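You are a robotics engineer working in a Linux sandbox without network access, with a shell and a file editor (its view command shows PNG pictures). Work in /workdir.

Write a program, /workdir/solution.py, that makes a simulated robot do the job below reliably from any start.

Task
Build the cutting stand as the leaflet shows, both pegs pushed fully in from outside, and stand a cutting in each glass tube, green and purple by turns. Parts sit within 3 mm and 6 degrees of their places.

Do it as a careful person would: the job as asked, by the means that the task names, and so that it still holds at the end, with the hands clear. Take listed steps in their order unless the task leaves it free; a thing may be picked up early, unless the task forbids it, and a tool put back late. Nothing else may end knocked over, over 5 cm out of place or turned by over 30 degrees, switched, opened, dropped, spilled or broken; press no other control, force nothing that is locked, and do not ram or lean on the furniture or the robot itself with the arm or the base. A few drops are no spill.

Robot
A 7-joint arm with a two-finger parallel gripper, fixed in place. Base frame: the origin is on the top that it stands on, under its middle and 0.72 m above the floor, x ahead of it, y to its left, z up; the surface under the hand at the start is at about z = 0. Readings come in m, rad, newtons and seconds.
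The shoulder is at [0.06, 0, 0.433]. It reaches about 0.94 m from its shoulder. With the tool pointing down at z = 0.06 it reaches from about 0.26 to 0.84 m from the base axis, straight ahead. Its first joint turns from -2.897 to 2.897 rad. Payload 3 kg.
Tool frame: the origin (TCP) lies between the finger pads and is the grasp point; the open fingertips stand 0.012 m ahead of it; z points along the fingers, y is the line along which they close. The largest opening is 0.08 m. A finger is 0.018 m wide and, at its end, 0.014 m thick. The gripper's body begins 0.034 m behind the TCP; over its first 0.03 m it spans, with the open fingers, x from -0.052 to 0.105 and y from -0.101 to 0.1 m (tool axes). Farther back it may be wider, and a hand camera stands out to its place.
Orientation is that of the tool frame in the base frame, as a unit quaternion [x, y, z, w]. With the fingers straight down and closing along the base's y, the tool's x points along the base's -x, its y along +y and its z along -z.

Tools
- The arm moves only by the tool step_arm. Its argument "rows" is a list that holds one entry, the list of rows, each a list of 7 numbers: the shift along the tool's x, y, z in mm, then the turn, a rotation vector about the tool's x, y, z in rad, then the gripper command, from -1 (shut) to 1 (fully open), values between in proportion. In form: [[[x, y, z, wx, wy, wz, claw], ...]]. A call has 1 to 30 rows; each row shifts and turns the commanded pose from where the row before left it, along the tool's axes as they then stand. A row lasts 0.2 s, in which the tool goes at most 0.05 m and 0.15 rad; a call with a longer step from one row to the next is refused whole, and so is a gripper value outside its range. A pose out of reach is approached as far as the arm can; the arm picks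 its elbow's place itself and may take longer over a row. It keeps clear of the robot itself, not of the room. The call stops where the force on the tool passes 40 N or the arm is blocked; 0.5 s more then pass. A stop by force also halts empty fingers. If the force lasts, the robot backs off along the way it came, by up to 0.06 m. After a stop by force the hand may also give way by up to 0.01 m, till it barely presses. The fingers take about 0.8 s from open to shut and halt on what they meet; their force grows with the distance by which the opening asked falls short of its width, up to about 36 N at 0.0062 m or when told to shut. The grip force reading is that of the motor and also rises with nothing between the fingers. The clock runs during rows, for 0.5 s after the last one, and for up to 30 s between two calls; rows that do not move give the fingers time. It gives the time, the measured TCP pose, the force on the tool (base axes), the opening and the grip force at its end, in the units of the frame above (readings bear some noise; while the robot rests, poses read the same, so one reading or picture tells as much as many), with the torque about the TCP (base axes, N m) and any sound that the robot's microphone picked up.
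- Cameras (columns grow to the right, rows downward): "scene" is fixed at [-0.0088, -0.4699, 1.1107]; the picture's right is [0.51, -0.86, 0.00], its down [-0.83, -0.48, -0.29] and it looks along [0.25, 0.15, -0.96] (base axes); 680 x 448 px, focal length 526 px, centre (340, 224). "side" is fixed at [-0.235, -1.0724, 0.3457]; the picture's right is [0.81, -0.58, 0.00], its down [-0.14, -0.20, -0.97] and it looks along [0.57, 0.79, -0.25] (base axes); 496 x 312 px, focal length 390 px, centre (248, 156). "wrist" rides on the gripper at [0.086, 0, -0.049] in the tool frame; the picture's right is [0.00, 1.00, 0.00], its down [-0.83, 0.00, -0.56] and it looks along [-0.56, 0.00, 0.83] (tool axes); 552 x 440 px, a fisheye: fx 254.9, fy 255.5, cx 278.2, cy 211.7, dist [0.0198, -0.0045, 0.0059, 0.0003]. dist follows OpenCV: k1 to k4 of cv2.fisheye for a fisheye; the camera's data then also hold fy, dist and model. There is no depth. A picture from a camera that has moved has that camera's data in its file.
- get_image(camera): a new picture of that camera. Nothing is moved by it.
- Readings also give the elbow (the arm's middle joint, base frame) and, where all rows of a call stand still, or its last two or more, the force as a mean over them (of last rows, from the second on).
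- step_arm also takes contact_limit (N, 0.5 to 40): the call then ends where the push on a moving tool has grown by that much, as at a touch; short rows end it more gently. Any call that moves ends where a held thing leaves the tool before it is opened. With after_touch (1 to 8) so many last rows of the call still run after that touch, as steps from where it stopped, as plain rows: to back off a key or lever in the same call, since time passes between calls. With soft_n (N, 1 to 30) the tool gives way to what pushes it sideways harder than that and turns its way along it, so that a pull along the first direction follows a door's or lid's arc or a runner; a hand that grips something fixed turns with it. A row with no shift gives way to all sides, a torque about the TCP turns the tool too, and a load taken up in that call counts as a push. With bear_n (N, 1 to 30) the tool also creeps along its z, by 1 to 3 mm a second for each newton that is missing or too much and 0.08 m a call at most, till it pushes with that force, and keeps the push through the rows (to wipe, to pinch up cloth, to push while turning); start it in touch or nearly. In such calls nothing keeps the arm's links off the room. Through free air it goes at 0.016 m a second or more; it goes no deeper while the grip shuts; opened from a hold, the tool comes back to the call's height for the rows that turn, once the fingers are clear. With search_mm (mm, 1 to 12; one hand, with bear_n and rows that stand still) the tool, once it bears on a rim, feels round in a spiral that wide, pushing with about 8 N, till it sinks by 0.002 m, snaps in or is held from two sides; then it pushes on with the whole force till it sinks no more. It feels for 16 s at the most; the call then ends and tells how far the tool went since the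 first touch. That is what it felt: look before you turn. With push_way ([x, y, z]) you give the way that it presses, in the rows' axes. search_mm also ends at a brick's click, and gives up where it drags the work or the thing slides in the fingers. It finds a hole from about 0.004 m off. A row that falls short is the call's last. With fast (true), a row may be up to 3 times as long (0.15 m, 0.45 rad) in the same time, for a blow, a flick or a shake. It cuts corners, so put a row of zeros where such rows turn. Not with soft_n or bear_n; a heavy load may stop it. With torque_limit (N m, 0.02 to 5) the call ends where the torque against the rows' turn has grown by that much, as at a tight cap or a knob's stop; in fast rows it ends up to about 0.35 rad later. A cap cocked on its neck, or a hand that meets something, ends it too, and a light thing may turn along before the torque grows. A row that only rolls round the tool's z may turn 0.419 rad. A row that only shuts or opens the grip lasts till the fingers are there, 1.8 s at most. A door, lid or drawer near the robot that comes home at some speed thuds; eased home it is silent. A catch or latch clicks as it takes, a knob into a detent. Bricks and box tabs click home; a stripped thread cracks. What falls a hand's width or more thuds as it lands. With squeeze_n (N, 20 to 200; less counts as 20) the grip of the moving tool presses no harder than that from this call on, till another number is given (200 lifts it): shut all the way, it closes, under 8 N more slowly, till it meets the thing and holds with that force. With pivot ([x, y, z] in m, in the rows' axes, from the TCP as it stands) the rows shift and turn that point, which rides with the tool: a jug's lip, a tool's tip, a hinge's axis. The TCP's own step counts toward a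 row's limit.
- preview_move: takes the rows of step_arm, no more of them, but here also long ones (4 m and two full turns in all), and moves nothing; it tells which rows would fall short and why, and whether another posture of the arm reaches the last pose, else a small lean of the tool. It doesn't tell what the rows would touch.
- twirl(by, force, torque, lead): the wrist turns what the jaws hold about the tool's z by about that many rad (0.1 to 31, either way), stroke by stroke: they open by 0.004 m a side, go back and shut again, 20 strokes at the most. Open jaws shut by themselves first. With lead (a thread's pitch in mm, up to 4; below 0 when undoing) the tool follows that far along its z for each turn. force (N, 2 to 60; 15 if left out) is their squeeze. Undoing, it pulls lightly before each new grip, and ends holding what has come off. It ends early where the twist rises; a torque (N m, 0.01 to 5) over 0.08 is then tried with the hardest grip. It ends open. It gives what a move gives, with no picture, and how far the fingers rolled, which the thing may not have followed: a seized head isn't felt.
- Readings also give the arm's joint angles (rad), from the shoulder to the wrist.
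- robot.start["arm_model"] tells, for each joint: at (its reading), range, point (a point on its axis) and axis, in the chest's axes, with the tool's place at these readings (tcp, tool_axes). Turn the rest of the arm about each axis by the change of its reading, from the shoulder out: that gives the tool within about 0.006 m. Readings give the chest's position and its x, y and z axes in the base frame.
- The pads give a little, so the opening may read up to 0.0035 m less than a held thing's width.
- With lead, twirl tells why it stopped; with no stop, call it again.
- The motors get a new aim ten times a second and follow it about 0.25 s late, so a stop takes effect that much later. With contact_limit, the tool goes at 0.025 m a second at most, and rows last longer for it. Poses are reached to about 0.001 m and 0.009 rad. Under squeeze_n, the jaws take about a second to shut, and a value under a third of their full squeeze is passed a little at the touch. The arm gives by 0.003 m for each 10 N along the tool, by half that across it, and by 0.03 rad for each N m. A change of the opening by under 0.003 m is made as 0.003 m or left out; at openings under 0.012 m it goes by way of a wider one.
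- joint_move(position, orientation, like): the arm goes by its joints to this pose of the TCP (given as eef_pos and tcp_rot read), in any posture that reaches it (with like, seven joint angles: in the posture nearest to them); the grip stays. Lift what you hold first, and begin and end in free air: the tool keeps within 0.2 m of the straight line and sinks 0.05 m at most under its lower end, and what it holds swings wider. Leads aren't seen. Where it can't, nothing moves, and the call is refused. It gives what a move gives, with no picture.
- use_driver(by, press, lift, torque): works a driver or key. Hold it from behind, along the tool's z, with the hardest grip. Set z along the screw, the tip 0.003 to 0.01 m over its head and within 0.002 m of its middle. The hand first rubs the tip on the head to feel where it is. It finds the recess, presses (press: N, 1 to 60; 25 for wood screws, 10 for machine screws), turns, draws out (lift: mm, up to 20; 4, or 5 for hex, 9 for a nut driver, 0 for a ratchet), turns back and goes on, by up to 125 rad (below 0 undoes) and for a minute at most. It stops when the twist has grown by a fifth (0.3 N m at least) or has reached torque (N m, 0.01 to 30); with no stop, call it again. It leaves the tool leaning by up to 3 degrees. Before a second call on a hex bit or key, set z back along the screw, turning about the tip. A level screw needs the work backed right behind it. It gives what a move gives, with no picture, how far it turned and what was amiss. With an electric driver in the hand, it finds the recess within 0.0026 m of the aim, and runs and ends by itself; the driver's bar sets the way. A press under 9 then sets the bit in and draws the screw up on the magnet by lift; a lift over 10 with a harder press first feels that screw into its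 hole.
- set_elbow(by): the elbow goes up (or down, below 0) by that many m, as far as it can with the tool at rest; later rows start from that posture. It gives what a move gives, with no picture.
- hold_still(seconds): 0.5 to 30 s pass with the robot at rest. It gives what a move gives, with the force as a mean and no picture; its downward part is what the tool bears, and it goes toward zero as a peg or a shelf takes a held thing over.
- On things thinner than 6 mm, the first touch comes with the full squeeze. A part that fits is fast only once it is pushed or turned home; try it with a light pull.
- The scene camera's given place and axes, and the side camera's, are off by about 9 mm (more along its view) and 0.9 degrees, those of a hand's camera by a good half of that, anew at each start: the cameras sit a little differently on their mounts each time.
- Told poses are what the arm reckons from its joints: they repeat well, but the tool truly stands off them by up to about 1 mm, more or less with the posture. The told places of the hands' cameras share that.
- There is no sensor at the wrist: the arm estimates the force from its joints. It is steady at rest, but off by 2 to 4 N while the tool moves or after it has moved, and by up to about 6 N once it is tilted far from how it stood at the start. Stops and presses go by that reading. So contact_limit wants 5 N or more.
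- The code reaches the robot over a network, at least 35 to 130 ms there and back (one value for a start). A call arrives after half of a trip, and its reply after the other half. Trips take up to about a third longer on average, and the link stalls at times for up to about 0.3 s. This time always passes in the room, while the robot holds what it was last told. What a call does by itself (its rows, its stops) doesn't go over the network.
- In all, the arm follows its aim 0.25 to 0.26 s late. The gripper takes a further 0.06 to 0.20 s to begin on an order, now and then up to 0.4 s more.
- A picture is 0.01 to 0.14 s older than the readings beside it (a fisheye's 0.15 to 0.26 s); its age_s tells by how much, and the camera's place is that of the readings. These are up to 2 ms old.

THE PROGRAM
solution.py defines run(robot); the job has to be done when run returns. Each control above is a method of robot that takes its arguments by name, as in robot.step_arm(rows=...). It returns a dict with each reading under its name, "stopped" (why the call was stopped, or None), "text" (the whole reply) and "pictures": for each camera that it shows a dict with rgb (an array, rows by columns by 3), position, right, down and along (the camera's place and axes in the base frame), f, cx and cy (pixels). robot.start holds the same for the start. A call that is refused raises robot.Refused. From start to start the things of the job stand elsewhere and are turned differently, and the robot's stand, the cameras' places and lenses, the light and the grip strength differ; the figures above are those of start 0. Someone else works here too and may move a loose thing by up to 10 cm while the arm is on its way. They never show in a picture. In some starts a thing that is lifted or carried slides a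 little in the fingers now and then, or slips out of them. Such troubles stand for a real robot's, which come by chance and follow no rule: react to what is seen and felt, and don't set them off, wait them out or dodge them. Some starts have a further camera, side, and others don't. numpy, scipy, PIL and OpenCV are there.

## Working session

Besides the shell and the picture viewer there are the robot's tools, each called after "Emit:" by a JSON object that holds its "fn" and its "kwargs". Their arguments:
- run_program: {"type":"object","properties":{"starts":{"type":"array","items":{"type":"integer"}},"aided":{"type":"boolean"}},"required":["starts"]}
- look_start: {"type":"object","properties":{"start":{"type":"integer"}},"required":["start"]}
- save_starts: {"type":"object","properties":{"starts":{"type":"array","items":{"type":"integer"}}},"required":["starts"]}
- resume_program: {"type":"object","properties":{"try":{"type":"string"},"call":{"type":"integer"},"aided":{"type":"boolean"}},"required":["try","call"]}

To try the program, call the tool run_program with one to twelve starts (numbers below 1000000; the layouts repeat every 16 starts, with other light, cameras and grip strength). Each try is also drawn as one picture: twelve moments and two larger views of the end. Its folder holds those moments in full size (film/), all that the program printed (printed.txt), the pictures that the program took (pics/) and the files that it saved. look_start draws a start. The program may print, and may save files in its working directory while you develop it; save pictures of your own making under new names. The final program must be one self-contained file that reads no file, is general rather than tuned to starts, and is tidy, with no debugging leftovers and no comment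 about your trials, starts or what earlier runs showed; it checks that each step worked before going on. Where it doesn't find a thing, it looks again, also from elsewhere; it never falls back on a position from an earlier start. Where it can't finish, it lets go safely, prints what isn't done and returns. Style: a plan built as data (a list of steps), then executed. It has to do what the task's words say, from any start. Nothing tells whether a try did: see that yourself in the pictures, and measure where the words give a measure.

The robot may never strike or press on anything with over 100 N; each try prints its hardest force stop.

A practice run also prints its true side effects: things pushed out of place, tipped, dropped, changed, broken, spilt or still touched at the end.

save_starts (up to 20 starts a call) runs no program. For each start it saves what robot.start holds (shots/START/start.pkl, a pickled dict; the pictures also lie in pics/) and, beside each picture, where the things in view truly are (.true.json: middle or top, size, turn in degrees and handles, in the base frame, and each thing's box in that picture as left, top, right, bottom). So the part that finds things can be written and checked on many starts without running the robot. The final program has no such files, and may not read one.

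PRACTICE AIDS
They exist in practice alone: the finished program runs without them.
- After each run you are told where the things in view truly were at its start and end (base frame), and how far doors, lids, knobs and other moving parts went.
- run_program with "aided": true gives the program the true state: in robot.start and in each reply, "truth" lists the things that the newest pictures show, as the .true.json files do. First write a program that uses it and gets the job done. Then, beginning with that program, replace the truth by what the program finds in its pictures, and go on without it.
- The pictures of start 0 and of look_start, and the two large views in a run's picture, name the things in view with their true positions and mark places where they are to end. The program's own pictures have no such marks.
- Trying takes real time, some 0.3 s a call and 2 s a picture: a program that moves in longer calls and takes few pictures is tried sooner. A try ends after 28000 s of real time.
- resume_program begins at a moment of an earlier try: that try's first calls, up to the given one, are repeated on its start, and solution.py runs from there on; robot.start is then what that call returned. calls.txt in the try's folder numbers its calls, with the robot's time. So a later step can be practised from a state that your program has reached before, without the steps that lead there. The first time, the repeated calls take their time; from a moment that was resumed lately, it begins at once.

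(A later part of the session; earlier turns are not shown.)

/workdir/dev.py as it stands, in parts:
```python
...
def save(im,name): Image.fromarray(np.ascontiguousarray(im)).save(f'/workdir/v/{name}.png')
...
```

```bash
cd /workdir && cat src/80_job.py src/90_run.py
```

```text
# ---------------------------------------------------------------- building the stand

# A mouth that a part's tips have to get into, in mm: how far before the part's place it lies, how far before it the
# part is lined up, how far past it the part is then sent, how far past it a tip must get to count as in, and the play
# in the two directions across the way. Where the play is least, the tries are set off along a spiral with this stride.
# With feel, a tip that bears on the rim feels round for the mouth.
Gate = collections.namedtuple("Gate", "mouth hover plunge passed play stride tries feel", defaults=[False])
PECKS = [0.6 * np.sqrt(k) * heading(2.4 * k)[:2] for k in [0, *range(20)]]
PEG_TILT = spot(24, 0, 0) @ pose(turn=3 * DEG * EY) @ spot(-24, 0, 0)       # head up, as the end leans under the push
PRESSES = [(1.4, 6), (1.8, 8), (2.2, 10)]   # mm: a peg that stands out farther than this is pushed this far past its place
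GLASS = Shape().solid([-93, -13, 0], [93, 13, TUBE_LENGTH - 3])     # the row of tubes, behind which a stem fades


def posed(goal, tips, shifts, lead):
    """The goal, turned and shifted so that its tips are off by these shifts; the leading tip exactly so."""
    points = carry(goal, tips)
    span = points[-1] - points[0]
    turn = np.cross(span, shifts[-1] - shifts[0]) / max(span @ span, 1e-9)
    return pose(points[lead] + shifts[lead], turn) @ pose(-points[lead]) @ goal


def seat_of(step, kind, base):
    """The poses in which a part fills a step's place, and the way there, in the base frame."""
    if kind == "peg":
        turns = pose(turn=np.outer(np.arange(4) * np.pi / 2, EX))
    else:
        turns = turned(np.arange(0, 360, 15 if kind == "tube" else 180) * DEG)

    def rigid(grip):
        return base @ step.place @ turns, np.zeros(len(turns))

    def dropped(grip):
        """A cutting is let go with the fingers over the tube's rim, and best with its wide leaves across the stand."""
        low = grip.T[2, 3] / MM - fingertip(np.arccos(-grip.T[2, 2]) / DEG)
        ups, yaws = (a.ravel() for a in np.meshgrid(max(TUBE_LENGTH + 2 - low, 0) + np.array([0, 25]),
                                                    np.arange(24) * 15 * DEG - np.arctan2(-grip.T[0, 1], grip.T[1, 1])))
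        return base @ step.place @ pose(np.outer(ups * MM, EZ), np.outer(yaws, EZ)), ups / 40 + 1.5 * np.sin(yaws) ** 2

    return Seat(dropped if kind == "cutting" else rigid, list(np.array(step.way) * MM @ base[:3, :3].T))


@functools.lru_cache(None)
def pushes():
    """Poses of the shut hand, in a peg's axes, in which a fingertip lies against its head."""
    found = []
    for yaw, tilt, roll in itertools.product(range(0, 360, 90), range(-15, 61, 15), steps(45, 15)):
        T = pose(turn=-tilt * DEG * EY) @ frame((0, 0, 0), -EZ, heading(yaw * DEG))
        corners = carry(T, FINGERTIPS)
        T = moved(T, np.array([-16 + 10 * min(tilt * DEG, 0), 0, -3.5 * (tilt <= 0)]) * MM - corners[np.argmax(corners[:, 0])] * [1, 0, 1])
        found.append(Grip(pose(turn=roll * DEG * EX) @ T, 0.0, 0.0, 0.0))
    return found


class Builder(Handler):
    """The actions that the plan is made of."""

    def __init__(self, bench):
        super().__init__(bench)
        self.fumbles = 0        # how often the part in the hand has failed to go in
        self.pressed = set()    # the pegs that have been pressed home

    def survey(self, step):
        self.bench.survey()

    def make_room(self, step):
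        """Slides the base or the tray a little if it stands too near to something for the hand to work there."""
        self.tidy_up()
        body = getattr(self.bench, step.part)
        for _ in range(2):
            slide = Planner(self.bench, body).elbow_room(self.origin(body), step.place)
            if slide:
                self.drag(body, slide)
                self.tidy_up()

    def put_back(self, step):
        """Slides the board back if it has been moved far."""
        board = self.bench.board
        for _ in range(4):
            self.tidy_up()
            if board not in self.bench.bodies and not self.bench.search(board):
                raise Trouble("the board is nowhere to be seen")
            slide = Planner(self.bench, board).way_back(self.origin(board))
            if slide is None:
                return
            self.drag(board, slide)
        raise Trouble("the board doesn't go back")

    def occupant(self, step):
        """The part that has been put at a step's place, if any."""
        return next((part for part, home in self.homes.items()
                     if part.name == step.part and np.linalg.norm((home - step.place)[:3, 3]) < 0.015), None)

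    def misses(self, goal):
        """How far the held part's tips are from where they'd be at a goal, in the base's axes."""
        tips = np.array(TIPS[self.part.kind]) * MM
        return carry(inv(self.stand) @ self.part.at(), tips) - carry(goal, tips)

    def tool_for(self, goal):
        """The tool's pose that has the held part at a goal in the base's axes."""
        return self.base.T @ goal @ inv(self.part.T)

    def line_up_at(self, goal, lead, axis, tolerances):
        """Brings the held part to a goal in free air, till the picture shows its leading tip there."""
        tip, axes = np.array(TIPS[self.part.kind][lead]) * MM, self.base.T[:3, :3]
        for _ in range(3):
            self.arm.land(self.tool_for(goal), carry(self.part.T, tip), axes @ axis, tolerances @ axes.T)
            self.measure()
            note("  before", self.misses(goal).ravel() / MM)  # dev
            if np.linalg.norm(tolerances @ self.misses(goal)[lead]) < 1.6:
                break

    def feed(self, goal, axis, gate, aside):
        """Gets the held part's tips through a gate, one after the other. aside keeps where each of them went in."""
        tips = np.array(TIPS[self.part.kind]) * MM
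        across = np.array([v for v in np.eye(3) if abs(v @ axis) < 0.5])
        tolerances = across / (0.55 * MM * np.array(gate.play))[:, None]
        strides = np.equal(gate.play, min(gate.play)) * gate.stride * MM
        stroke, centres = (gate.hover + gate.plunge) * MM, aside.copy()
        pecks = [iter(PECKS[:gate.tries]) for _ in tips]
        while (waiting := self.misses(goal) @ axis > (gate.mouth - gate.passed) * MM).any():
            lead = np.argmin(np.linalg.norm(carry(self.part.T, tips), axis=1) + ~waiting)
            peck = next(pecks[lead], None)
            if peck is None:
                raise Trouble(f"the {self.part.name} doesn't go in")
            aside[lead] = centres[lead] + strides * peck @ across
            heights = (gate.mouth + gate.hover) * MM + stroke * np.where(waiting, np.arange(len(tips)) != lead, -1)
            before = posed(goal, tips, aside + np.outer(heights, axis), lead)
            note("  gate", gate.mouth, "tip", lead, aside[lead] / MM)  # dev
            self.line_up_at(before, lead, axis, tolerances)
            inward = -self.base.T[:3, :3] @ axis
            if not self.glide([moved(self.arm.aim, stroke * inward)], 7) and gate.feel:
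                self.arm.feel(inward)
            self.measure()
            note("  inside", self.misses(moved(goal, gate.mouth * MM * axis)).ravel() / MM)  # dev

    def send_home(self, goal, axis, gates):
        """Feeds the held part through the gates, and on to its goal as far as it goes without force."""
        tips = np.array(TIPS[self.part.kind]) * MM
        aside = np.zeros_like(tips)
        if self.part.kind == "tube":
            self.line_up_at(moved(goal, (CUP_DEPTH + TOP_SEAT + RAIL_THICK + 5) * MM * EZ), 0, axis, np.array([EX, EY]) / (0.6 * MM))
            self.sink((self.base.T @ goal)[2, 3])
            return
        for _ in range(4):
            for gate in gates:
                self.feed(goal, axis, gate, aside)
            if self.part.kind == "peg" or (self.misses(goal) @ axis).max() < 1.5 * MM:
                return
            if self.part.kind == "cutting":
                self.glide([moved(self.arm.aim, -(self.misses(goal)[0] @ axis) * EZ)], 7)
                if self.misses(goal)[0] @ axis < (gates[0].mouth - 30) * MM:       # from here it slides the rest of the way
                    return
                break
            self.arm.aim = blend(self.arm.aim, self.arm.T, 0.4)
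            self.glide([self.tool_for(posed(goal, tips, aside, 0))], 7)
            self.measure()
            note("  home", self.misses(goal).ravel() / MM)  # dev
        if (self.misses(goal) @ axis).max() > 0.006:
            raise Trouble(f"the {self.part.name} doesn't go all the way down")

    def install(self, step):
        """Puts a part in its place, unless one sits there already."""
        self.tidy_up()
        if self.base not in self.bench.bodies and not self.bench.search(self.base):
            raise Trouble("the stand is nowhere to be seen")
        if self.occupant(step):
            self.inspect(self.occupant(step), step)
            return
        kind = next(part.kind for part in self.bench.parts if part.name == step.part)
        seat = seat_of(step, kind, self.base.T)
        if self.part and self.fumbles > (self.part.kind in ("end", "rail")):
            self.park(seat if self.part.name == step.part else None)
        self.fumbles *= self.part is not None
        put = self.bring(step.part, seat)
        part, goal, way = self.part, inv(self.base.T) @ put.goal, np.array(step.way) * MM
        self.bench.go(put.q)
        self.find_stand()
        self.fumbles += 1
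        if kind == "peg" and gap(inv(part.T), self.grip.T)[1] > 6 * DEG:
            raise Trouble("the peg has turned in the fingers")
        self.way_out = [self.tool_for(moved(goal, shift)) for shift in way[::-1]]
        self.glide(self.way_out[::-1], 10)
        axis = unit(way[-1])
        raised = (goal - step.place)[:3, 3] @ axis / MM
        tilt = step.place @ PEG_TILT @ inv(step.place) if kind == "peg" else np.eye(4)
        self.send_home(tilt @ goal, axis, [gate._replace(mouth=gate.mouth - raised) for gate in step.gates])
        self.release(put.retreat, self.base)
        self.homes[part] = moved(goal, -raised * MM * axis)
        self.pressed.discard(part)
        self.leave()
        self.inspect(part, step)

    def sight(self, part, axis):
        """Measures a part on the stand, which may stand out along an axis."""
        home, bench, views = self.homes[part], self.bench, []
        for _ in range(4):
            if views or part.kind in ("peg", "cutting"):
                bench.go(bench.vantage(bench.outline(part), 0.2, views, steep=0.3, stem=self.base.T[:3, 0]))
            self.find_stand()
            views.append(self.view)
            if part.kind == "cutting":
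                part.T = home
                part.T = home @ leanings()[likeness(part, leanings(), views[-2:]).argmax()]
                match = fit_cutting(part, views[-2:], bench.bodies + [Body("glass", GLASS, self.base.T)], spread(1, [0.7, 0.7, 8]))
            else:
                part.T, outs = home, inv(home) @ pose(np.outer(np.arange(45 if part.kind == "tube" else 25) * MM, axis)) @ home
                match, _ = track(part, home, PLAY[part.kind], outs, views[-1:], bench.bodies, doubt=0.1 * (part.kind != "peg"))
            note("  sight", part.name, match, show(inv(home) @ part.T))  # dev
            if match.count >= 10 and (match.share > 0.7 and len(views) > 1 if part.kind == "cutting" else match.share > 0.55):
                return
        raise self.lose(part, "doesn't show on the stand")

    def inspect(self, part, step):
        """Makes sure that a part sits in its place; a peg is pressed home."""
        axis, tips = unit(step.way[-1]), np.array(TIPS[part.kind]) * MM

        def measured():
            self.sight(part, axis)
            return carry(part.T, tips) - carry(self.homes[part], tips)

        off = measured()
        if part.kind == "peg":
            for allowed, beyond in PRESSES:
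                if (off[0] @ axis > allowed * MM or part not in self.pressed) and self.press(part, step, beyond * MM):
                    off = measured()
            if off[0] @ axis > 2.4 * MM:
                raise Trouble("the peg doesn't go fully in")
        elif part.kind != "cutting" and np.linalg.norm(off, axis=1).max() > 2.2 * MM:
            del self.homes[part]
            raise Trouble(f"the {part.name} doesn't sit right")

    def press(self, peg, step, beyond):
        """Pushes a peg in with a fingertip, if there is room. A head that hangs before the rail's end is lifted on the way."""
        axis = unit(step.way[-1])
        out = (peg.T - step.place)[:3, 3] @ axis
        start = [(out + 0.01) * axis + height * EZ for height in (0.035, 0)]
        seat = Seat(lambda grip: ([self.base.T @ step.place], [0.0]), list(start @ self.base.T[:3, :3].T))
        push, put = Planner(self.bench, peg).best_put(pushes(), seat)
        if put is None:
            return False
        self.come(put.q, 0.0)
        self.find_stand()
        up = (out > 0.011) * 0.003 * EZ
        shifts = start + [(out - 0.003) * axis, (out - 0.004) * axis + up, up - beyond * axis]
        tools = [self.base.T @ moved(step.place, shift) @ push.T for shift in shifts]
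        self.way_out = tools[1::-1]
        self.glide(tools, 10)
        self.pressed.add(peg)
        self.leave()
        return True


# ---------------------------------------------------------------- the plan

# A step: what it's called, its action, the part, the part's place in the base's axes, the way there as shifts in mm,
# and the gates on that way.
Step = collections.namedtuple("Step", "text action part place way gates", defaults=[None] * 4)


def slot(mouth, play):
    """The gate of a rail's slot."""
    return Gate(mouth, 3.5, 5.5, 3.6, play, min(play), 20)


LOCK_RAIL = [Step("peg fully in its end", Builder.install, "peg", spot(side * 123.9, 0, PEG_HEIGHT, 90 + 90 * side),
                  [(side * 34, 0, 35), (side * 34, 0, 0)],
                  [Gate(24, 4, 12, 3.5, (0.9, 0.9), 1.5, 7), Gate(14, 3, 16, 4, (0.9, 0.9), 0.9, 5)])
             for side in (-1, 1)]
STAND_CUTTINGS = [Step(f"{colour} cutting in tube {tube + 1}", Builder.install, f"{colour} cutting",
                       spot(-HOLES[tube], 0, 4 - CUP_DEPTH), [(0, 0, 135)], [Gate(TUBE_LENGTH - 4, 12, 20, 10, (4, 4), 5, 6)])
                  for tube, colour in enumerate(("green", "purple", "green", "purple", "green"))]

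# The stages in their order; within a stage, a step that fails is tried again after the others.
PLAN = [
    [Step("survey of the table", Builder.survey)],
    [Step("room round the base", Builder.make_room, "base", [(-170, 0), (0, 0), (170, 0)])],
    [Step("end in the base", Builder.install, "end", spot(x, 0, 0), [(0, 0, 50)],
          [Gate(TENON, 3.5, 6, 4.5, (0.9, 0.9), 1.5, 5, feel=True)]) for x in (END_AT, -END_AT)],
    [Step("room round the tray", Builder.make_room, "tray", [(-112, -92), (-67, -92), (-40, 0), (40, 0), (-40, 87), (40, 87)])],
    [Step("lower rail on the ends", Builder.install, "lower rail", spot(0, 0, LOW_SEAT + 5), [(0, 0, 105)],
          [slot(END_TOP - LOW_SEAT, (0.55, 3)), slot(TOP_SEAT - LOW_SEAT, (2, 0.45))])],
    [Step("top rail on the ends", Builder.install, "top rail", spot(0, 0, TOP_SEAT + 5), [(0, 0, 63)],
          [slot(END_TOP - TOP_SEAT, (0.55, 1.5))])],
    LOCK_RAIL,
    [Step(f"tube {tube + 1} in the stand", Builder.install, "tube", spot(-x, 0, -CUP_DEPTH), [(0, 0, 135)], [])
     for tube, x in enumerate(HOLES)],
    STAND_CUTTINGS,
    [Step("board back in its place", Builder.put_back)],
    LOCK_RAIL + STAND_CUTTINGS,
]
TRIES = 5


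def work_through(stage, builder):
    """Carries out the steps of a stage; gives those that failed for good."""
    queue, failed = collections.deque((step, 1) for step in stage), []
    while queue:
        step, tries = queue.popleft()
        checkpoint(builder, step)  # dev
        try:
            step.action(builder, step)
        except builder.arm.mishaps as trouble:
            isinstance(trouble, Trouble) or print(_tb.format_exc())  # dev
            print(f"{step.text}: {trouble}")
            if tries < TRIES:
                queue.append((step, tries + 1))
            else:
                failed.append(step)
    return failed


def run(robot):
    builder = Builder(Bench(Arm(robot)))
    for index, stage in enumerate(PLAN):
        failed = work_through(stage, builder)
        if failed:
            builder.let_go()
            undone = failed + [step for later in PLAN[index + 1:-1] for step in later]
            print("Not done: " + "; ".join(step.text for step in undone))
            break
    else:
        print("The stand is built, with a cutting in each tube.")
```

```bash
cd /workdir && sed -n 381,451p runs/031_start43/log.txt | cut -c1-200; python - <<'E'
from PIL import Image
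im=Image.open('runs/031_start43/film.png'); im.crop((0,600,1280,1000)).save('v/e43.png')
E
```

```text
[556] === step purple cutting in tube 4 t 1070.5 cpu 128
[556] take purple cutting False None
[563] recognise purple cutting Match(share=np.float64(1.0), count=46) [-0.63  0.01 -0.07  0.13  0.08  1.29]
[563] take purple cutting False None
[563] loosen Slide False [ 14.84  39.6   10.5   -0.   -88.77 156.98]
[567] drag board Match(share=0.9577319863230683, count=215) [329.62 689.54   0.4    0.05  -0.02  91.22] [347.14 682.     0.     0.     0.    60.09]
[569] width 0.04 squeeze 35.1 off [-0.26  0.15 -0.1   0.08  0.08  0.24]
[578] search board True [345.86 682.06   0.     0.     0.    60.52]
[590] search purple cutting True [300.94 708.85   9.23 -87.11  -2.31  -9.33]
[590] take purple cutting False (np.float64(15.7), array([   1.16,  -10.76,   23.32, -107.3 ,   84.76,  -11.37]))
[596] recognise purple cutting Match(share=np.float64(0.8478260869565217), count=46) [ 0.83 -0.87  4.58 -1.24 -0.19 17.57]
[596] take purple cutting False (np.float64(15.4), array([  -2.13,  -10.14,   17.59, -124.29,   89.19,  -46.17]))
[601] recognise purple cutting Match(share=np.float64(0.95), count=40) [-0.09 -0.08  0.38 -0.81 -0.1   1.22]
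[604] width 0.0032 squeeze 7.6 off [-0.42  0.26 -0.76 -0.17 -0.06  0.14]
[609]     held 0.92 40 [ 0.85  2.35  1.51 11.47  5.03  0.02]
[625] search purple cutting True [593.99 371.35   1.75  79.04 -58.43 -53.87]
[625] take purple cutting True (np.float64(12.3), array([   9.08,    5.55,  105.22, -180.  ,   60.  ,   31.4 ]))
[631] recognise purple cutting Match(share=np.float64(0.9782608695652174), count=46) [ 0.5   0.95  0.58  0.01 -0.04  0.34]
[631] take purple cutting True (np.float64(12.4), array([  9.12,   5.49, 105.22, 180.  ,  60.  ,  31.06]))
[635] recognise purple cutting Match(share=np.float64(0.9736842105263158), count=38) [ 0.02 -0.52 -0.06 -0.04  0.01 -0.94]
[638] width 0.0035 squeeze 7.8 off [ 0.29 -0.18 -0.28 -0.16 -0.22  0.22]
[644]     held 0.89 38 [-0.52  2.21 -0.01  8.31 -1.21  5.08]
[644]     stand 0.93 12 False [309.51 360.95  21.84  -0.01   0.02 104.91] lean -0.0
[645]   gate 59.89962937504034 tip 0 [0. 0. 0.]
[646]       land [-0.07  0.18]
[647]     held 1.0 38 [-1.85  2.28 -0.66  8.75  0.07  5.22]
[647]     stand 0.74 252 False [309.61 361.19  21.42   0.01  -0.08 104.79] lean 0.0
[647]   before [-1.24  2.6   2.22]
[649]     held 0.87 38 [-1.46  2.4  -0.01  9.21 -1.78  5.56]
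[649]     stand 0.71 387 False [309.48 361.37  21.41   0.04  -0.09 104.88] lean 0.0
[649]   inside [  0.2   -0.45 -18.35]
[657]     stand 0.81 262 False [309.   361.24  22.12   0.4   -0.07 104.65] lean 0.0
[657]   sight purple cutting Match(share=np.float64(0.9444444444444444), count=18) [-5.6   5.65  0.16 -1.14 -1.69 61.26]
[660]     stand 0.75 604 False [309.37 362.2   21.58   0.19  -0.19 104.78] lean -0.0
[660]   sight purple cutting Match(share=np.float64(0.9024390243902439), count=41) [-1.66  5.1  11.67 -2.46 -2.91 59.96]
[660] === step board back in its place t 1277.2 cpu 152
[664] drag board Match(share=0.951592568830667, count=221) [345.62 682.62   0.56   0.04  -0.02  60.58] [331.92 691.15   0.     0.     0.    92.09]
[666] width 0.04 squeeze 35.0 off [ 0.01 -0.07 -0.2   0.1   0.06  0.17]
[675] search board True [334.6  692.29   0.     0.     0.    85.25]
[675] === step peg fully in its end t 1307.7 cpu 154
[679]     stand 0.79 179 False [309.28 361.52  22.4   -0.    -0.03 104.74] lean -0.0
[679]   sight peg Match(share=0.8053652785718441, count=20) [-0.34 -0.12  0.   -1.9  -0.1  -0.31]
[679] === step peg fully in its end t 1317.1 cpu 156
[683]     stand 0.81 235 False [310.44 362.29  22.37  -0.34  -0.12 104.62] lean 0.0
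[683]   sight peg Match(share=0.7191475131073776, count=19) [ 0.05 -0.03 -0.01  0.34 -0.01 -0.03]
[683] === step green cutting in tube 1 t 1322.3 cpu 157
[686]     stand 0.92 203 False [309.64 361.59  22.01  -0.14  -0.09 104.62] lean 0.0
[686]   sight green cutting Match(share=np.float64(0.8947368421052632), count=19) [ 4.63  5.33  3.9  -6.22 -2.02 72.03]
[690]     stand 0.87 590 False [310.15 360.92  21.86   0.08   0.04 104.6 ] lean -0.0
[690]   sight green cutting Match(share=np.float64(0.8888888888888888), count=36) [ 5.85 -2.91  0.1  -6.76 -0.57 74.08]
[690] === step purple cutting in tube 2 t 1331.5 cpu 159
[694]     stand 0.73 204 False [309.93 361.7   21.93  -0.05  -0.07 104.6 ] lean -0.0
[694]   sight purple cutting Match(share=np.float64(0.9411764705882353), count=17) [-8.96 -3.67 -0.13  1.66  2.05 -4.08]
[698]     stand 0.8 609 False [308.98 362.13  21.68   0.04  -0.13 104.77] lean -0.0
[698]   sight purple cutting Match(share=np.float64(0.9117647058823529), count=34) [-3.36  1.66  1.69  5.22  0.72 -4.2 ]
[698] === step green cutting in tube 3 t 1344.8 cpu 161
[702]     stand 0.84 160 False [310.48 361.85  21.97  -0.12  -0.02 104.58] lean 0.0
[702]   sight green cutting Match(share=np.float64(0.8571428571428571), count=21) [ 7.07 -0.46 12.14  3.84 -5.82  2.11]
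[705]     stand 0.86 599 False [310.22 361.33  21.74   0.05   0.01 104.71] lean 0.0
[705]   sight green cutting Match(share=np.float64(0.9722222222222222), count=36) [ 1.13  4.59  1.29  3.49 -5.46  7.13]
[705] === step purple cutting in tube 4 t 1357.1 cpu 164
[708]     stand 0.74 170 False [310.48 361.74  22.1   -0.13  -0.02 104.57] lean -0.0
[708]   sight purple cutting Match(share=np.float64(0.9523809523809523), count=21) [-0.16  4.35 13.07 -2.54 -2.35 56.8 ]
[711]     stand 0.84 598 False [310.34 361.5   21.93   0.09   0.02 104.68] lean 0.0
[711]   sight purple cutting Match(share=np.float64(0.9285714285714286), count=42) [ 2.6   4.18 11.17 -4.16 -2.94 60.43]
[711] === step green cutting in tube 5 t 1370.8 cpu 166
[714]     stand 0.78 172 False [310.09 361.37  22.3    0.08  -0.05 104.52] lean -0.0
[714]   sight green cutting Match(share=np.float64(0.9444444444444444), count=18) [  5.07   4.19  -0.     7.44  -2.23 -34.5 ]
[717]     stand 0.83 606 False [310.53 361.1   21.94  -0.05   0.02 104.6 ] lean 0.0
[717]   sight green cutting Match(share=np.float64(0.9444444444444444), count=36) [  2.89   5.59   1.8    6.66  -0.2  -38.75]
!! The stand is built, with a cutting in each tube.
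```

View /workdir/v/e43.png

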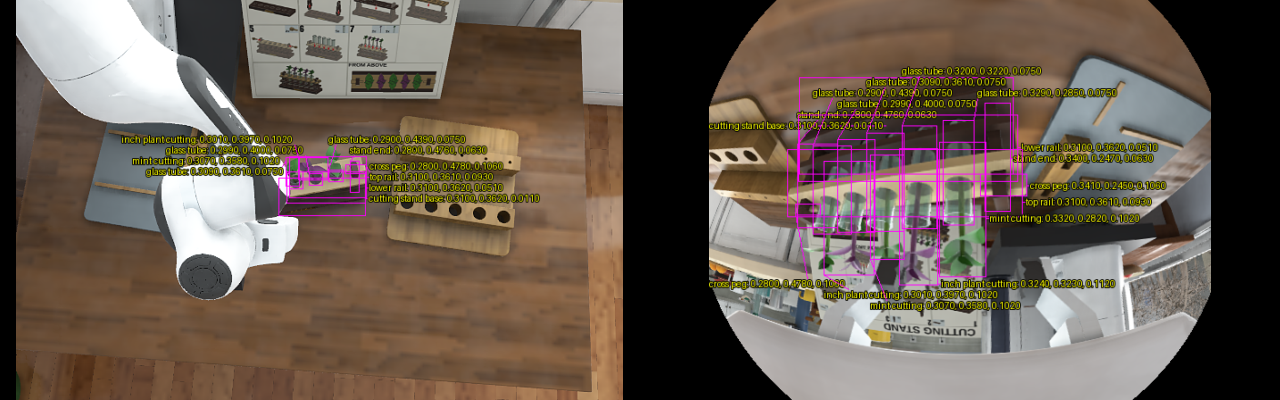

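```bash
cd /workdir && cat src/00_head.py && grep -n -i 'leaf\|leaves' src/10_shapes.py && sed -n '/^def cutting_shape/,/^def /p' src/10_shapes.py && cat src/50_grips.py
```

```text
"""Builds the cutting stand, fills it with glass tubes and stands a cutting in each tube."""
import collections
import contextlib
import copy
import functools
import heapq
import itertools

import cv2
import numpy as np
from scipy.optimize import least_squares
from scipy.spatial.transform import Rotation

MM = 1e-3
DEG = np.pi / 180
EX, EY, EZ = np.eye(3)


class Trouble(Exception):
    """A step didn't work out; it may be tried again."""


# ---------------------------------------------------------------- poses (4 x 4, metres)

def unit(v):
    v = np.asarray(v, float)
    return v / np.maximum(np.linalg.norm(v, axis=-1, keepdims=True), 1e-12)


def pose(position=(0, 0, 0), turn=(0, 0, 0)):
    """The pose with this position and this rotation vector; both may be stacks."""
    position, turn = np.broadcast_arrays(np.asarray(position, float), np.asarray(turn, float))
    T = np.zeros(position.shape[:-1] + (4, 4))
    T[..., :3, :3] = Rotation.from_rotvec(turn.reshape(-1, 3).copy()).as_matrix().reshape(turn.shape + (3,))
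    T[..., :3, 3] = position
    T[..., 3, 3] = 1
    return T


def turned(yaw):
    return pose(turn=np.multiply.outer(yaw, EZ))


def spot(x, y, z, yaw=0.0):
    """A pose from mm and degrees."""
    return pose(np.array([x, y, z]) * MM, yaw * DEG * EZ)


def frame(position, z, x):
    """The pose whose z axis is z and whose x axis is as near to x as can be."""
    z = unit(z)
    x = unit(x - z * np.dot(x, z))
    T = np.eye(4)
    T[:3] = np.column_stack([x, np.cross(z, x), z, position])
    return T


def inv(T):
    return np.linalg.inv(T)


def moved(T, shift):
    """The pose T, shifted in the base's axes."""
    T = T.copy()
    T[..., :3, 3] += shift
    return T


def carry(T, points):
    return np.asarray(points) @ T[:3, :3].T + T[:3, 3]


def twist(T):
    """Shift and rotation vector of a pose, as six numbers."""
    return np.concatenate([T[:3, 3], Rotation.from_matrix(T[:3, :3]).as_rotvec()])


def gap(A, B):
    """Distance and angle between two poses."""
    d = twist(inv(A) @ B)
    return np.linalg.norm(d[:3]), np.linalg.norm(d[3:])


def blend(A, B, share):
    d = twist(inv(A) @ B)
    return A @ pose(np.multiply.outer(share, d[:3]), np.multiply.outer(share, d[3:]))


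def heading(angle):
    return np.array([np.cos(angle), np.sin(angle), 0.0])


def yaw_of(T):
    return np.arctan2(T[1, 0], T[0, 0])


def steps(reach, step):
    """Offsets from -reach to reach, the small ones first."""
    count = int(round(reach / step))
    return np.array(sorted(np.arange(-count, count + 1) * step, key=abs))
148:STEM_LENGTH, STEM_RADIUS, LEAF_AT = 157.0, 2.5, 130.0
193:    """Origin where the shaft leaves the head, x along the shaft."""
207:    """Origin at the cut end, z along the stem, y along the wide pair of leaves."""
208:    s = Shape(opaque=False).solid([-STEM_RADIUS, -STEM_RADIUS, 0], [STEM_RADIUS, STEM_RADIUS, LEAF_AT])
209:    s.solid([-10, -22, LEAF_AT], [10, 22, LEAF_AT + 12]).solid([-4, -34, LEAF_AT + 5], [4, 34, LEAF_AT + 12])
210:    return s.solid([-16, -10, LEAF_AT + 13], [16, 10, STEM_LENGTH])
238:LEAFLET_LEAN = pose([0, 0, 0.003], -30 * DEG * EX)
241:def leaflet_shape():
def cutting_shape():
    """Origin at the cut end, z along the stem, y along the wide pair of leaves."""
    s = Shape(opaque=False).solid([-STEM_RADIUS, -STEM_RADIUS, 0], [STEM_RADIUS, STEM_RADIUS, LEAF_AT])
    s.solid([-10, -22, LEAF_AT], [10, 22, LEAF_AT + 12]).solid([-4, -34, LEAF_AT + 5], [4, 34, LEAF_AT + 12])
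    return s.solid([-16, -10, LEAF_AT + 13], [16, 10, STEM_LENGTH])


def sheet_shape(half, low, high):


# ---------------------------------------------------------------- grips

# T is the tool's pose in the part's axes; the fingers come at the part with this opening and close to this width.
Grip = collections.namedtuple("Grip", "T width opening cost")
TIPS = {"end": [(0, 0, -TENON)], "rail": [(-END_AT, 0, -5), (END_AT, 0, -5)], "peg": [(24, 0, 0)],
        "tube": [(0, 0, 0)], "cutting": [(0, 0, 0)]}    # the points that go in first
SCANT_OPENING = 0.01
FINGERTIPS = np.array(list(itertools.product((-9.5, 9.5), (-14, 14), [12]))) * MM       # corners of the shut fingers


def grips_at(point, closing, tilt, width, cost, spare=14):
    """The two grips, one each way round, that point down the part's z and then lean about the closing direction."""
    T = frame(np.array(point) * MM, -EZ, np.cross(closing, -EZ)) @ pose(turn=tilt * DEG * EY)
    return [Grip(T @ turned(turn), width * MM, (width + spare) * MM, cost) for turn in (0, np.pi)]


def fingertip(tilt):
    """How far the fingers' lowest corner lies under the TCP, in mm, when the tool leans by so many degrees."""
    return 12 * np.cos(tilt * DEG) + 9.5 * np.abs(np.sin(tilt * DEG))


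def poor_sight(kind, grip):
    """A cost for a grip with which the hand's camera sees the part's tips badly."""
    camera, tips = grip.T @ CAMERA, np.array(TIPS[kind]) * MM
    if kind == "rail":
        slots = carry(inv(camera), tips)
        return 1.2 * (np.abs(np.arctan2(slots[:, 1], slots[:, 2]) / DEG + 12).min() > 27)
    return (max(26 - np.arccos(unit(camera[:3, 3] - tips[0])[2]) / DEG, 0) / 12) ** 2


@functools.lru_cache(None)
def grips(kind):
    """All the grips that are worth trying on a kind of part."""
    found = []
    if kind == "end":
        for tilt in steps(90, 15):
            found += grips_at((0, 0, 86), EX, tilt, 11.8, 0, 16)
            for x in steps(10, 2.5) if tilt else [0]:
                found += grips_at((x, 0, 88), EY, tilt, 28, 1 + abs(x) / 10)
    elif kind == "rail":
        for x, tilt, above in itertools.product(steps(96, 8), steps(50, 10), (-8.5, -3.5)):
            found += grips_at((x, 0, above + fingertip(tilt)), EY, tilt, 56, (x / 45) ** 2 + 1.5 * (above > -5), 12)
    elif kind == "base":        # a finger in each of two cups
        return [grip for x in (-20, 20, -60, 60) for grip in grips_at((x, 0, 8), EX, 0, 14, abs(x) / 20, 12)]
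    elif kind == "tray":        # across the ends' holder
        return [grip for x, tilt in itertools.product(range(-15, 106, 15), steps(30, 15))
                for grip in grips_at((x, -90.2, 13 + fingertip(tilt)), EY, tilt, 39.5, abs(x) / 60 + abs(tilt) / 30)]
    elif kind == "board":       # across either rack
        return [grip for (y, top, width), x, tilt in itertools.product(((0, 48, 40), (115, 58, 30)), (-75, -25), steps(15, 15))
                for grip in grips_at((x, y, top - 8), EY, tilt, width, abs(x) / 100 + abs(tilt) / 30)]
    elif kind == "peg":
        for tilt, back in itertools.product(steps(60, 15), (0, 3)):
            x = -2 - back - fingertip(90 - abs(tilt)) * (tilt <= 0) - 12 * (tilt > 0)
            found += grips_at((x, 0, fingertip(tilt) - 5.2), EY, tilt, 14, 0.1 * back, 12)
        for tilt in steps(75, 15):
            found += grips_at((4, 0, fingertip(tilt) - 5.2), EX, tilt, 39.5, 1, 12)
        return [grip._replace(T=pose(turn=quarter * np.pi / 2 * EX) @ grip.T) for quarter in range(4) for grip in found]
    else:
        for yaw, tilt in itertools.product(range(0, 180, 15), steps(90, 15)):
            found += grips_at((0, 0, TUBE_LENGTH - 13), heading(yaw * DEG), tilt, 2 * TUBE_RADIUS, 0)
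    found = [grip._replace(cost=grip.cost + poor_sight(kind, grip)) for grip in found]
    if kind == "rail":
        found += [grip._replace(T=pose(turn=np.pi * EX) @ grip.T) for grip in found]
    return found


def skewed_grips(part):
    """Grips that are set a little askew and open less widely, for a part in a tight spot."""
    usual, draw = [grip for grip in grips(part.kind) if (part.at() @ grip.T)[2, 2] < -0.2], np.random.default_rng(0)
    offsets = draw.uniform(-1, 1, (16000, 6)) * spread([2, 3, 1.5], [15, 7, 15]) - spread([0, 0, 1.5], 0)
    changes, skews = pose(offsets[:, :3], offsets[:, 3:]), np.hypot(offsets[:, 3], offsets[:, 5])
    return [Grip(grip.T @ change, grip.width, grip.width + spare, grip.cost + 3 * skew + (skew * grip.width / 0.006) ** 4)
            for grip, change, skew, spare in zip(itertools.cycle(usual), changes, skews, draw.choice([0.006, 0.01], len(skews)))]


def stem_tools(cutting, ways):
    """Poses of the tool in a cutting's axes. Each way gives, in mm and degrees: the height on the stem, the roll round
    it from straight above, the tilt towards the leaves, the skew, how far the fingers reach under the stem, and a turn.
    """
    height, roll, tilt, skew, under, turn = np.asarray(ways, float).T
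    down = frame((0, 0, 0), EZ, 0.01 * EX - cutting.at()[2, :3])
    x = -6 * np.clip(tilt / 15, -1, 1)
    z = (fingertip(tilt) - under + x * np.sin(tilt * DEG)) / np.cos(tilt * DEG)
    return (down @ pose(np.outer(height * MM, EZ), np.outer(roll * DEG, EZ)) @ frame((0, 0, 0), EX, EZ)
            @ turned(skew * DEG) @ pose(turn=np.outer(tilt * DEG, EY)) @ pose(-MM * np.column_stack([x, 0 * x, z]))
            @ turned(np.pi * (turn > 0)))


def stem_grips(cutting):
    """Firm grips on a cutting's stem, with which it can be stood in a tube."""
    lying = abs(cutting.at()[2, 2]) < 0.7
    ways = np.array(list(itertools.product((116, 106, 94, 80), steps(16, 4) if lying else range(0, 360, 15),
                                           range(-60, 16, 15), [0], (4.5, 7, 10) if lying else [10], (0, 1))))
    costs = (116 - ways[:, 0]) / 30 + lying * np.abs(ways[:, 1]) / 20 + 0.12 * (10 - ways[:, 4])
    tools = stem_tools(cutting, ways)
    costs += 2 * ((tools @ CAMERA)[:, 2, 3] > LEAF_AT * MM) + (ways[:, 2] + 30).clip(0) / 20    # where the cut end won't show
    return [Grip(T, 2 * STEM_RADIUS * MM, 0.016, cost) for T, cost in zip(tools, costs)]


def stem_room(cutting, room, ways):
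    """For ways to grip a cutting, the least of the room round the hand, the spare reach and the depth of the grip."""
    tools = cutting.at() @ stem_tools(cutting, ways)
    spare = np.minimum(0.3 * spare_reach(tools) - MM, (ways[:, 4] - 0.7) * MM)
    near = spare > -0.008
    if near.any():
        gaps = room.gaps(tools[near], hand_shape(SCANT_OPENING), 0.012) + 0.004 * (room.kinds == "cutting")
        spare[near] = np.minimum(spare[near], gaps.min(1) + 0.3 * MM)
    return np.where(near, spare.clip(-0.008), -0.008) + 0.1 * spare


def scant_grips(cutting, room, least):
    """The grips on a cutting in a tight spot that find the most room, and this much at least; they serve to move it."""
    draw, found = np.random.default_rng(0), []
    high, low = np.array([118, 35, 45, 5, 6, 1]), np.array([8, -35, -60, -5, 0.7, -1])
    ways = draw.uniform(low, high, (5000, 6))
    for scale in 0.1 * 0.68 ** np.arange(9):
        spare = stem_room(cutting, room, ways)
        order = np.argsort(-spare - 1e-5 * ways[:, 0])[:50]
        found += [Grip(T @ pose(0.7 * min(margin, 0.003) * EZ), 2 * STEM_RADIUS * MM, SCANT_OPENING, 12 - 2 * margin / MM)
                  for T, margin in zip(stem_tools(cutting, ways[order]), spare[order]) if margin > max(least, 0)]
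        ways = np.clip(np.repeat(ways[order], 12, 0) + scale * (high - low) * draw.normal(size=(600, 6)), low, high)
    return found


def pinched(kind, T, grip):
    """The pose in the tool's axes that a part at T takes as the pads close on it."""
    across = T[1, :3]
    if kind in ("tube", "cutting"):
        normal = T[:3, :3] @ unit(across * [1, 1, 0])
    else:
        normal = T[:3, :3] @ np.round(across)
    T = pose(turn=np.cross(normal, EY)) @ T
    return moved(T, -EY * carry(T, np.zeros(3) if kind == "cutting" else grip.T[:3, 3]))
```

```bash
cd /workdir && cat src/55_plan.py
```

```text
# ---------------------------------------------------------------- ways to take a part and to put it

Take = collections.namedtuple("Take", "part grip approach lift q cost")
Put = collections.namedtuple("Put", "goal way retreat q cost")
Slide = collections.namedtuple("Slide", "grip goal q cost")
Seat = collections.namedtuple("Seat", "goals way")      # goals(grip) gives the part's poses and their costs
# How near to the robot and to tall things the stand and the tray may be left, and how far they may be slid and turned.
LEEWAY = {"base": (0.105, 0.05, (0.02, 0.042, 0.065, 0.09), 36), "tray": (0.078, 0.0, (0.02, 0.042), 24)}
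BOARD_MIDDLE = spot(0, 65, 0)


def shifted(T, shifts):
    return [moved(T, shift) for shift in shifts]


class Planner:
    """Finds how a part can be taken from where it is and put at a seat, with the bench as it stands."""

    def __init__(self, bench, part, grazing=False):
        """With grazing, the hand may just touch the table, the board and the leaflet."""
        self.bench, self.part = bench, part
        self.room = bench.room([part])
        if grazing:
            self.room.least[np.isin(self.room.kinds, ("table", "board", "leaflet"))] = -0.3 * MM
        self.outside = bench.room([part] + bench.group(bench.base) + [bench.board] * (part.kind == "tube"))
        self.brush = (4 if part.kind == "cutting" else 1) * MM      # how far the part's blocks may be cut into

    def hand_tightness(self, tools, options):
        """For tool poses, each with its grip, how tight it is for the open hand, and how far from upright."""
        cost = np.where(spare_reach(tools) > 0, 0.6 * np.arccos(-tools[:, 2, 2].clip(-1, 1)) ** 2, np.inf)
        openings = np.array([grip.opening for grip in options])
        for opening in np.unique(openings):
            some = (openings == opening) & np.isfinite(cost)
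            cost[some] += self.room.tightness(tools[some], hand_shape(opening))
        return cost

    def lifts(self):
        """Ways, as shifts, by which the part itself gets free: straight up, or a little up, aside and up."""
        T, shape = self.part.at(), self.part.shape
        resting = self.room.gaps(T[None], shape)[0].clip(None, 0) - 1.5 * self.brush

        def rise(shift, heights, clear):
            return next((shift + h * EZ for h in heights if self.room.gap(moved(T, shift + h * EZ)[None], shape)[0] > clear),
                        shift + heights[-1] * EZ)

        free = rise(0 * EZ, (0.012, 0.026, 0.048), 0.003)
        ways = [[free]] + [[free, free + far * heading(yaw_of(T) + angle * DEG)]
                           for far in (0.03, 0.06, 0.11) for angle in range(0, 360, 45)]
        found = []
        for way in ways:
            way = way + [rise(way[-1], (0.05, 0.075, 0.1, 0.13), SWING_MARGIN)]
            poses = line_up(shifted(T, [0 * EZ] + way), 0.006)
            cost = self.room.tightness(poses, shape, resting).max() + self.room.tightness(poses[-1:], shape)[0]
            found.append((cost + (len(way) > 2) * (1 + 5 * np.linalg.norm(way[1][:2])), way))
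        return sorted((entry for entry in found if np.isfinite(entry[0])), key=lambda entry: entry[0])

    def ways_out(self, tool, hand, T, more=()):
        """The ways, as shifts, by which the open hand gets clear of the part at T, each with its cost."""
        own, back = Room([Body("own", self.part.shape, T)]), -tool[:3, 2]
        if self.part.kind == "cutting" and T[2, 2] > 0.7:       # a rising hand would lift it by its leaves
            level = unit(back * [1, 1, 0])
            ways = [[0.06 * level], [0.045 * level, 0.045 * level + 0.06 * back], [0.045 * level, 0.045 * level + 0.07 * EZ]]
        else:
            ways = [[0.06 * back], [0.06 * EZ], [0.025 * back, 0.025 * back + 0.06 * EZ]]
        for way in (*ways, *more):
            poses = line_up(shifted(tool, [0 * EZ] + way), 0.006)
            cost, gaps = self.room.tightness(poses, hand)[2:].max(), own.gap(poses, hand)
            if np.isfinite(cost) and gaps.min() > min(gaps[0], 0) - self.brush and self.room.gap(poses[-1:], hand)[0] > 0.005:
                yield cost, way

    def take(self, grip, lifts):
        """How to come at the part with a grip and to lift it; None where that can't be done."""
        tool, hand = self.part.at() @ grip.T, hand_shape(grip.opening)
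        for extra, lift in lifts:
            tight = self.room.tightness(line_up(shifted(tool, [0 * EZ] + lift), 0.008), hand_shape(grip.width))
            if np.isfinite(tight.max()):
                for cost, way in self.ways_out(tool, hand, self.part.at(), [lift]):
                    effort, q = self.room.posture_path(shifted(tool, way[::-1] + [0 * EZ] + lift), [(hand, np.eye(4))])
                    if q is not None:
                        return Take(self.part, grip, way[::-1], lift, q[0], extra + tight[2:].max() + cost + effort)
                return None
        return None

    def put(self, grip, goal, way):
        """How to bring the part to a goal along a way of shifts, and to leave it there; None where that can't be done."""
        tool, shape = goal @ grip.T, self.part.shape
        loads = [(hand_shape(grip.width), np.eye(4)), (shape, inv(grip.T))]
        poses = line_up(shifted(tool, way + [0 * EZ]), 0.008)
        resting = self.outside.gaps(goal[None], shape)[0].clip(0) - 2 * MM
        tight = self.room.tightness(poses, loads[0][0]).max() + self.outside.tightness(poses @ loads[1][1], shape, resting).max()
        if np.isfinite(tight):
            for cost, retreat in self.ways_out(tool, hand_shape(grip.opening), goal):
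                effort, q = self.room.posture_path(shifted(tool, way + [0 * EZ] + retreat), loads)
                return None if q is None else Put(goal, way, retreat, q[0], tight + cost + effort)
        return None

    def goals(self, options, seat):
        """Every pair of a grip and a goal at which the hand has room, as (cost, index of the grip, goal)."""
        entries = [(cost, index, goal) for index, grip in enumerate(options) for goal, cost in zip(*seat.goals(grip))]
        costs, indices, goals = (np.array(column) for column in zip(*entries))
        tools = goals @ np.array([grip.T for grip in options])[indices]
        costs = costs + self.hand_tightness(tools, [options[index] for index in indices])
        return [entry for entry in zip(costs, indices, goals) if np.isfinite(entry[0])]

    def best_put(self, options, seat):
        """The best of these grips for putting the part at a seat, and how to do it; (None, None) if none will do."""
        grip, best = None, None
        for cost, index, goal in sorted(self.goals(options, seat), key=lambda entry: entry[0]):
            if best and cost > best.cost - 0.1:
                break
            put = self.put(options[index], goal, seat.way)
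            if put and (not best or cost + put.cost < best.cost):
                grip, best = options[index], put._replace(cost=cost + put.cost)
        return grip, best

    def best_take(self, options, seat):
        """The best way to take the part such that it can then be put at the seat; None if there is none."""
        tools, lifts, own = self.part.at() @ np.array([grip.T for grip in options]), self.lifts(), Room([self.part])
        costs = np.array([grip.cost for grip in options]) + self.hand_tightness(tools, options)
        for failed in self.bench.tried:
            costs += 2 * np.exp(-np.linalg.norm((tools - failed)[:, :3] * [2, 2, 2, 40], axis=(1, 2)))
        order = [index for index in np.argsort(costs)[:np.isfinite(costs).sum()]
                 if own.gap(tools[index, None], hand_shape(options[index].opening))[0] > MM - self.brush]
        takes, puts, best, tried = {}, {}, None, 0
        for batch in np.array_split(order, len(order) // 120 + 1) if order and lifts else ():
            if best:
                break
            pairs = [(costs[batch[k]] + cost, batch[k], goal) for cost, k, goal in self.goals([options[i] for i in batch], seat)]
            for cost, index, goal in sorted(pairs, key=lambda entry: entry[0]):
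                if best and (cost > best.cost - 0.5 or tried > 60):
                    break
                key = np.round(goal @ options[index].T, 3).tobytes()
                if takes.get(index, True) is None or puts.get(key, True) is None:
                    continue
                tried += bool(best)
                if index not in takes:
                    takes[index] = self.take(options[index], lifts)
                if takes[index] and key not in puts:
                    puts[key] = self.put(options[index], goal, seat.way)
                if takes[index] and puts[key] and (not best or cost + takes[index].cost + puts[key].cost < best.cost):
                    best = takes[index]._replace(cost=cost + takes[index].cost + puts[key].cost)
        return best

    def slide(self, options, goal):
        """The best way to slide the part over the table to a goal with one of these grips; None if there is none."""
        group, found = self.bench.group(self.part), []
        room, riders = self.bench.room(group), Room(group[1:] + [self.bench.table])
        for grip in options:
            hand, (start, end) = hand_shape(grip.opening), np.array([self.part.at(), goal]) @ grip.T
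            corners = [moved(start, 0.06 * EZ), start, end, moved(end, 0.06 * EZ)]
            cost = grip.cost + room.tightness(line_up(corners), hand).max() + riders.tightness(start[None], hand)[0]
            effort, q = room.posture_path(corners, [(hand, np.eye(4))]) if np.isfinite(cost) else (np.inf, None)
            if q is not None:
                found.append(Slide(grip, goal, q[0], cost + effort))
        return min(found, key=lambda slide: slide.cost, default=None)

    def free_slide(self, goals):
        """The slide to the first of these goals that the part gets to without running into anything; or None."""
        room = self.bench.room(self.bench.group(self.part) + [self.bench.table])
        for goal in goals:
            gaps = room.gap(line_up([self.part.T, goal], 0.005, 0.03), self.part.shape)
            slide = gaps.min() >= min(gaps[0], 0.01) and gaps[-1] > 0.01 and self.slide(grips(self.part.kind), goal)
            if slide:
                return slide
        return None

    def elbow_room(self, origin, points):
        """A short slide that gives these points of the part (mm) more room; None if they have enough."""
        bench, T, (from_robot, from_others, reaches, turn) = self.bench, self.part.T, LEEWAY[self.part.kind]
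        goals = np.array([T] + [moved(origin @ turned(yaw * DEG), far * heading(way * DEG))
                                for far in reaches for way in range(0, 360, 30) for yaw in steps(turn, 6)])
        places = (np.array([[x, y, 0, 1000] for x, y in points]) * MM @ goals.transpose(0, 2, 1))[..., :3] * [1, 1, 0] + 0.09 * EZ
        tall = [body for body in bench.bodies if body.kind in ("tube", "leaflet", "cutting")]
        robot, others = (ball_gaps(places, np.zeros(len(points)), Room(bodies).blocks).min(2) for bodies in ([bench.mounting], tall))
        if robot[0].min() > from_robot and others[0].min() >= from_others:
            return None
        cost = (((from_robot + 0.045 - robot).clip(0) / 0.03) ** 2 + ((0.08 - others).clip(0) / 0.03) ** 2).sum(1)
        cost += (((np.linalg.norm(places, axis=-1) - 0.67).clip(0) / 0.04) ** 2).sum(1)
        cost += np.linalg.norm((goals - T)[:, :3] * [0.5, 0.5, 0, 8], axis=(1, 2))
        return self.free_slide(goals[np.argsort(cost)[:(cost < cost[0] - 1).sum()]])

    def way_back(self, origin):
        """A slide that takes the board back to its first pose, or else nearer to it; None if it is near enough."""
        def strayed(T):
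            return np.linalg.norm(gap(origin @ BOARD_MIDDLE, T @ BOARD_MIDDLE) / np.array([0.03, 18 * DEG]))

        now = strayed(self.part.T)
        goals = [origin @ BOARD_MIDDLE @ pose(far * heading(way * DEG), yaw * DEG * EZ) @ inv(BOARD_MIDDLE)
                 for far in (0, 0.012, 0.024, 0.04, 0.06) for way in range(0, 360, 30 if far else 360) for yaw in steps(60, 7.5)]
        return None if now < 1 else self.free_slide(sorted((T for T in goals if strayed(T) < now - 0.4), key=strayed))

    def parking(self, shunned=()):
        """A seat on a free part of the table, unlike the shunned poses, or for a tube in its rack."""
        bench, part = self.bench, self.part
        if part.kind == "tube":
            holes = [bench.board.T @ spot(x, 0, SHEET + 1, yaw) for x in RACK_HOLES for yaw in range(0, 360, 30)]
            return Seat(lambda grip: (holes, np.zeros(len(holes))), [0.125 * EZ])
        row = np.linspace(bench.tray.T[:3, 3], bench.board.T[:3, 3], 16)
        spots = (row[:, None] + np.outer(steps(0.24, 0.04), bench.board.T[:3, 1])).reshape(-1, 3) * [1, 1, 0]
        free = ball_gaps(spots[:, None] + 0.03 * EZ, np.zeros(1), bench.room([part, bench.table]).blocks).min((1, 2))
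        cost = ((np.linalg.norm(spots, axis=1) - 0.52) / 0.15) ** 2 + ((0.17 - free).clip(0) / 0.03) ** 2
        up = part.at()[2, :3]
        if part.kind != "cutting":
            ups = [np.round(up / np.abs(up).max() / 1.999)]
        else:
            ups = np.array([unit(up * [1, 1, 0])] if abs(up[2]) < 0.7 else [EX, -EX, EY, -EY]) + 0.08 * EZ
        goals, costs = [], []
        for up, index, yaw in itertools.product(ups, np.argsort(cost)[:4], np.arange(12) * 30 * DEG):
            T = turned(yaw) @ inv(frame((0, 0, 0), up, np.roll(up, 1)))
            middles, axes, half = placed(T[None], part.shape)
            lowest = (middles[:, 2] - (np.abs(axes[:, 2]) * half).sum(1)).min()
            for drop in np.array([1.2, 7, 14, 24]) * MM:
                goals.append(moved(T, spots[index] - middles[0] * [1, 1, 0] + (drop - lowest) * EZ))
                costs.append(cost[index] - 30 * lowest + 300 * drop + (part.kind == "cutting") * (1 + T[:3, 2] @ unit(spots[index])))
        for T in shunned:
            costs = costs + 4 * np.exp(-np.linalg.norm((goals - T)[:, :2] * [1.5, 1.5, 1.5, 8], axis=(1, 2)))
        return Seat(lambda grip: (goals, costs), [0.06 * EZ])
```

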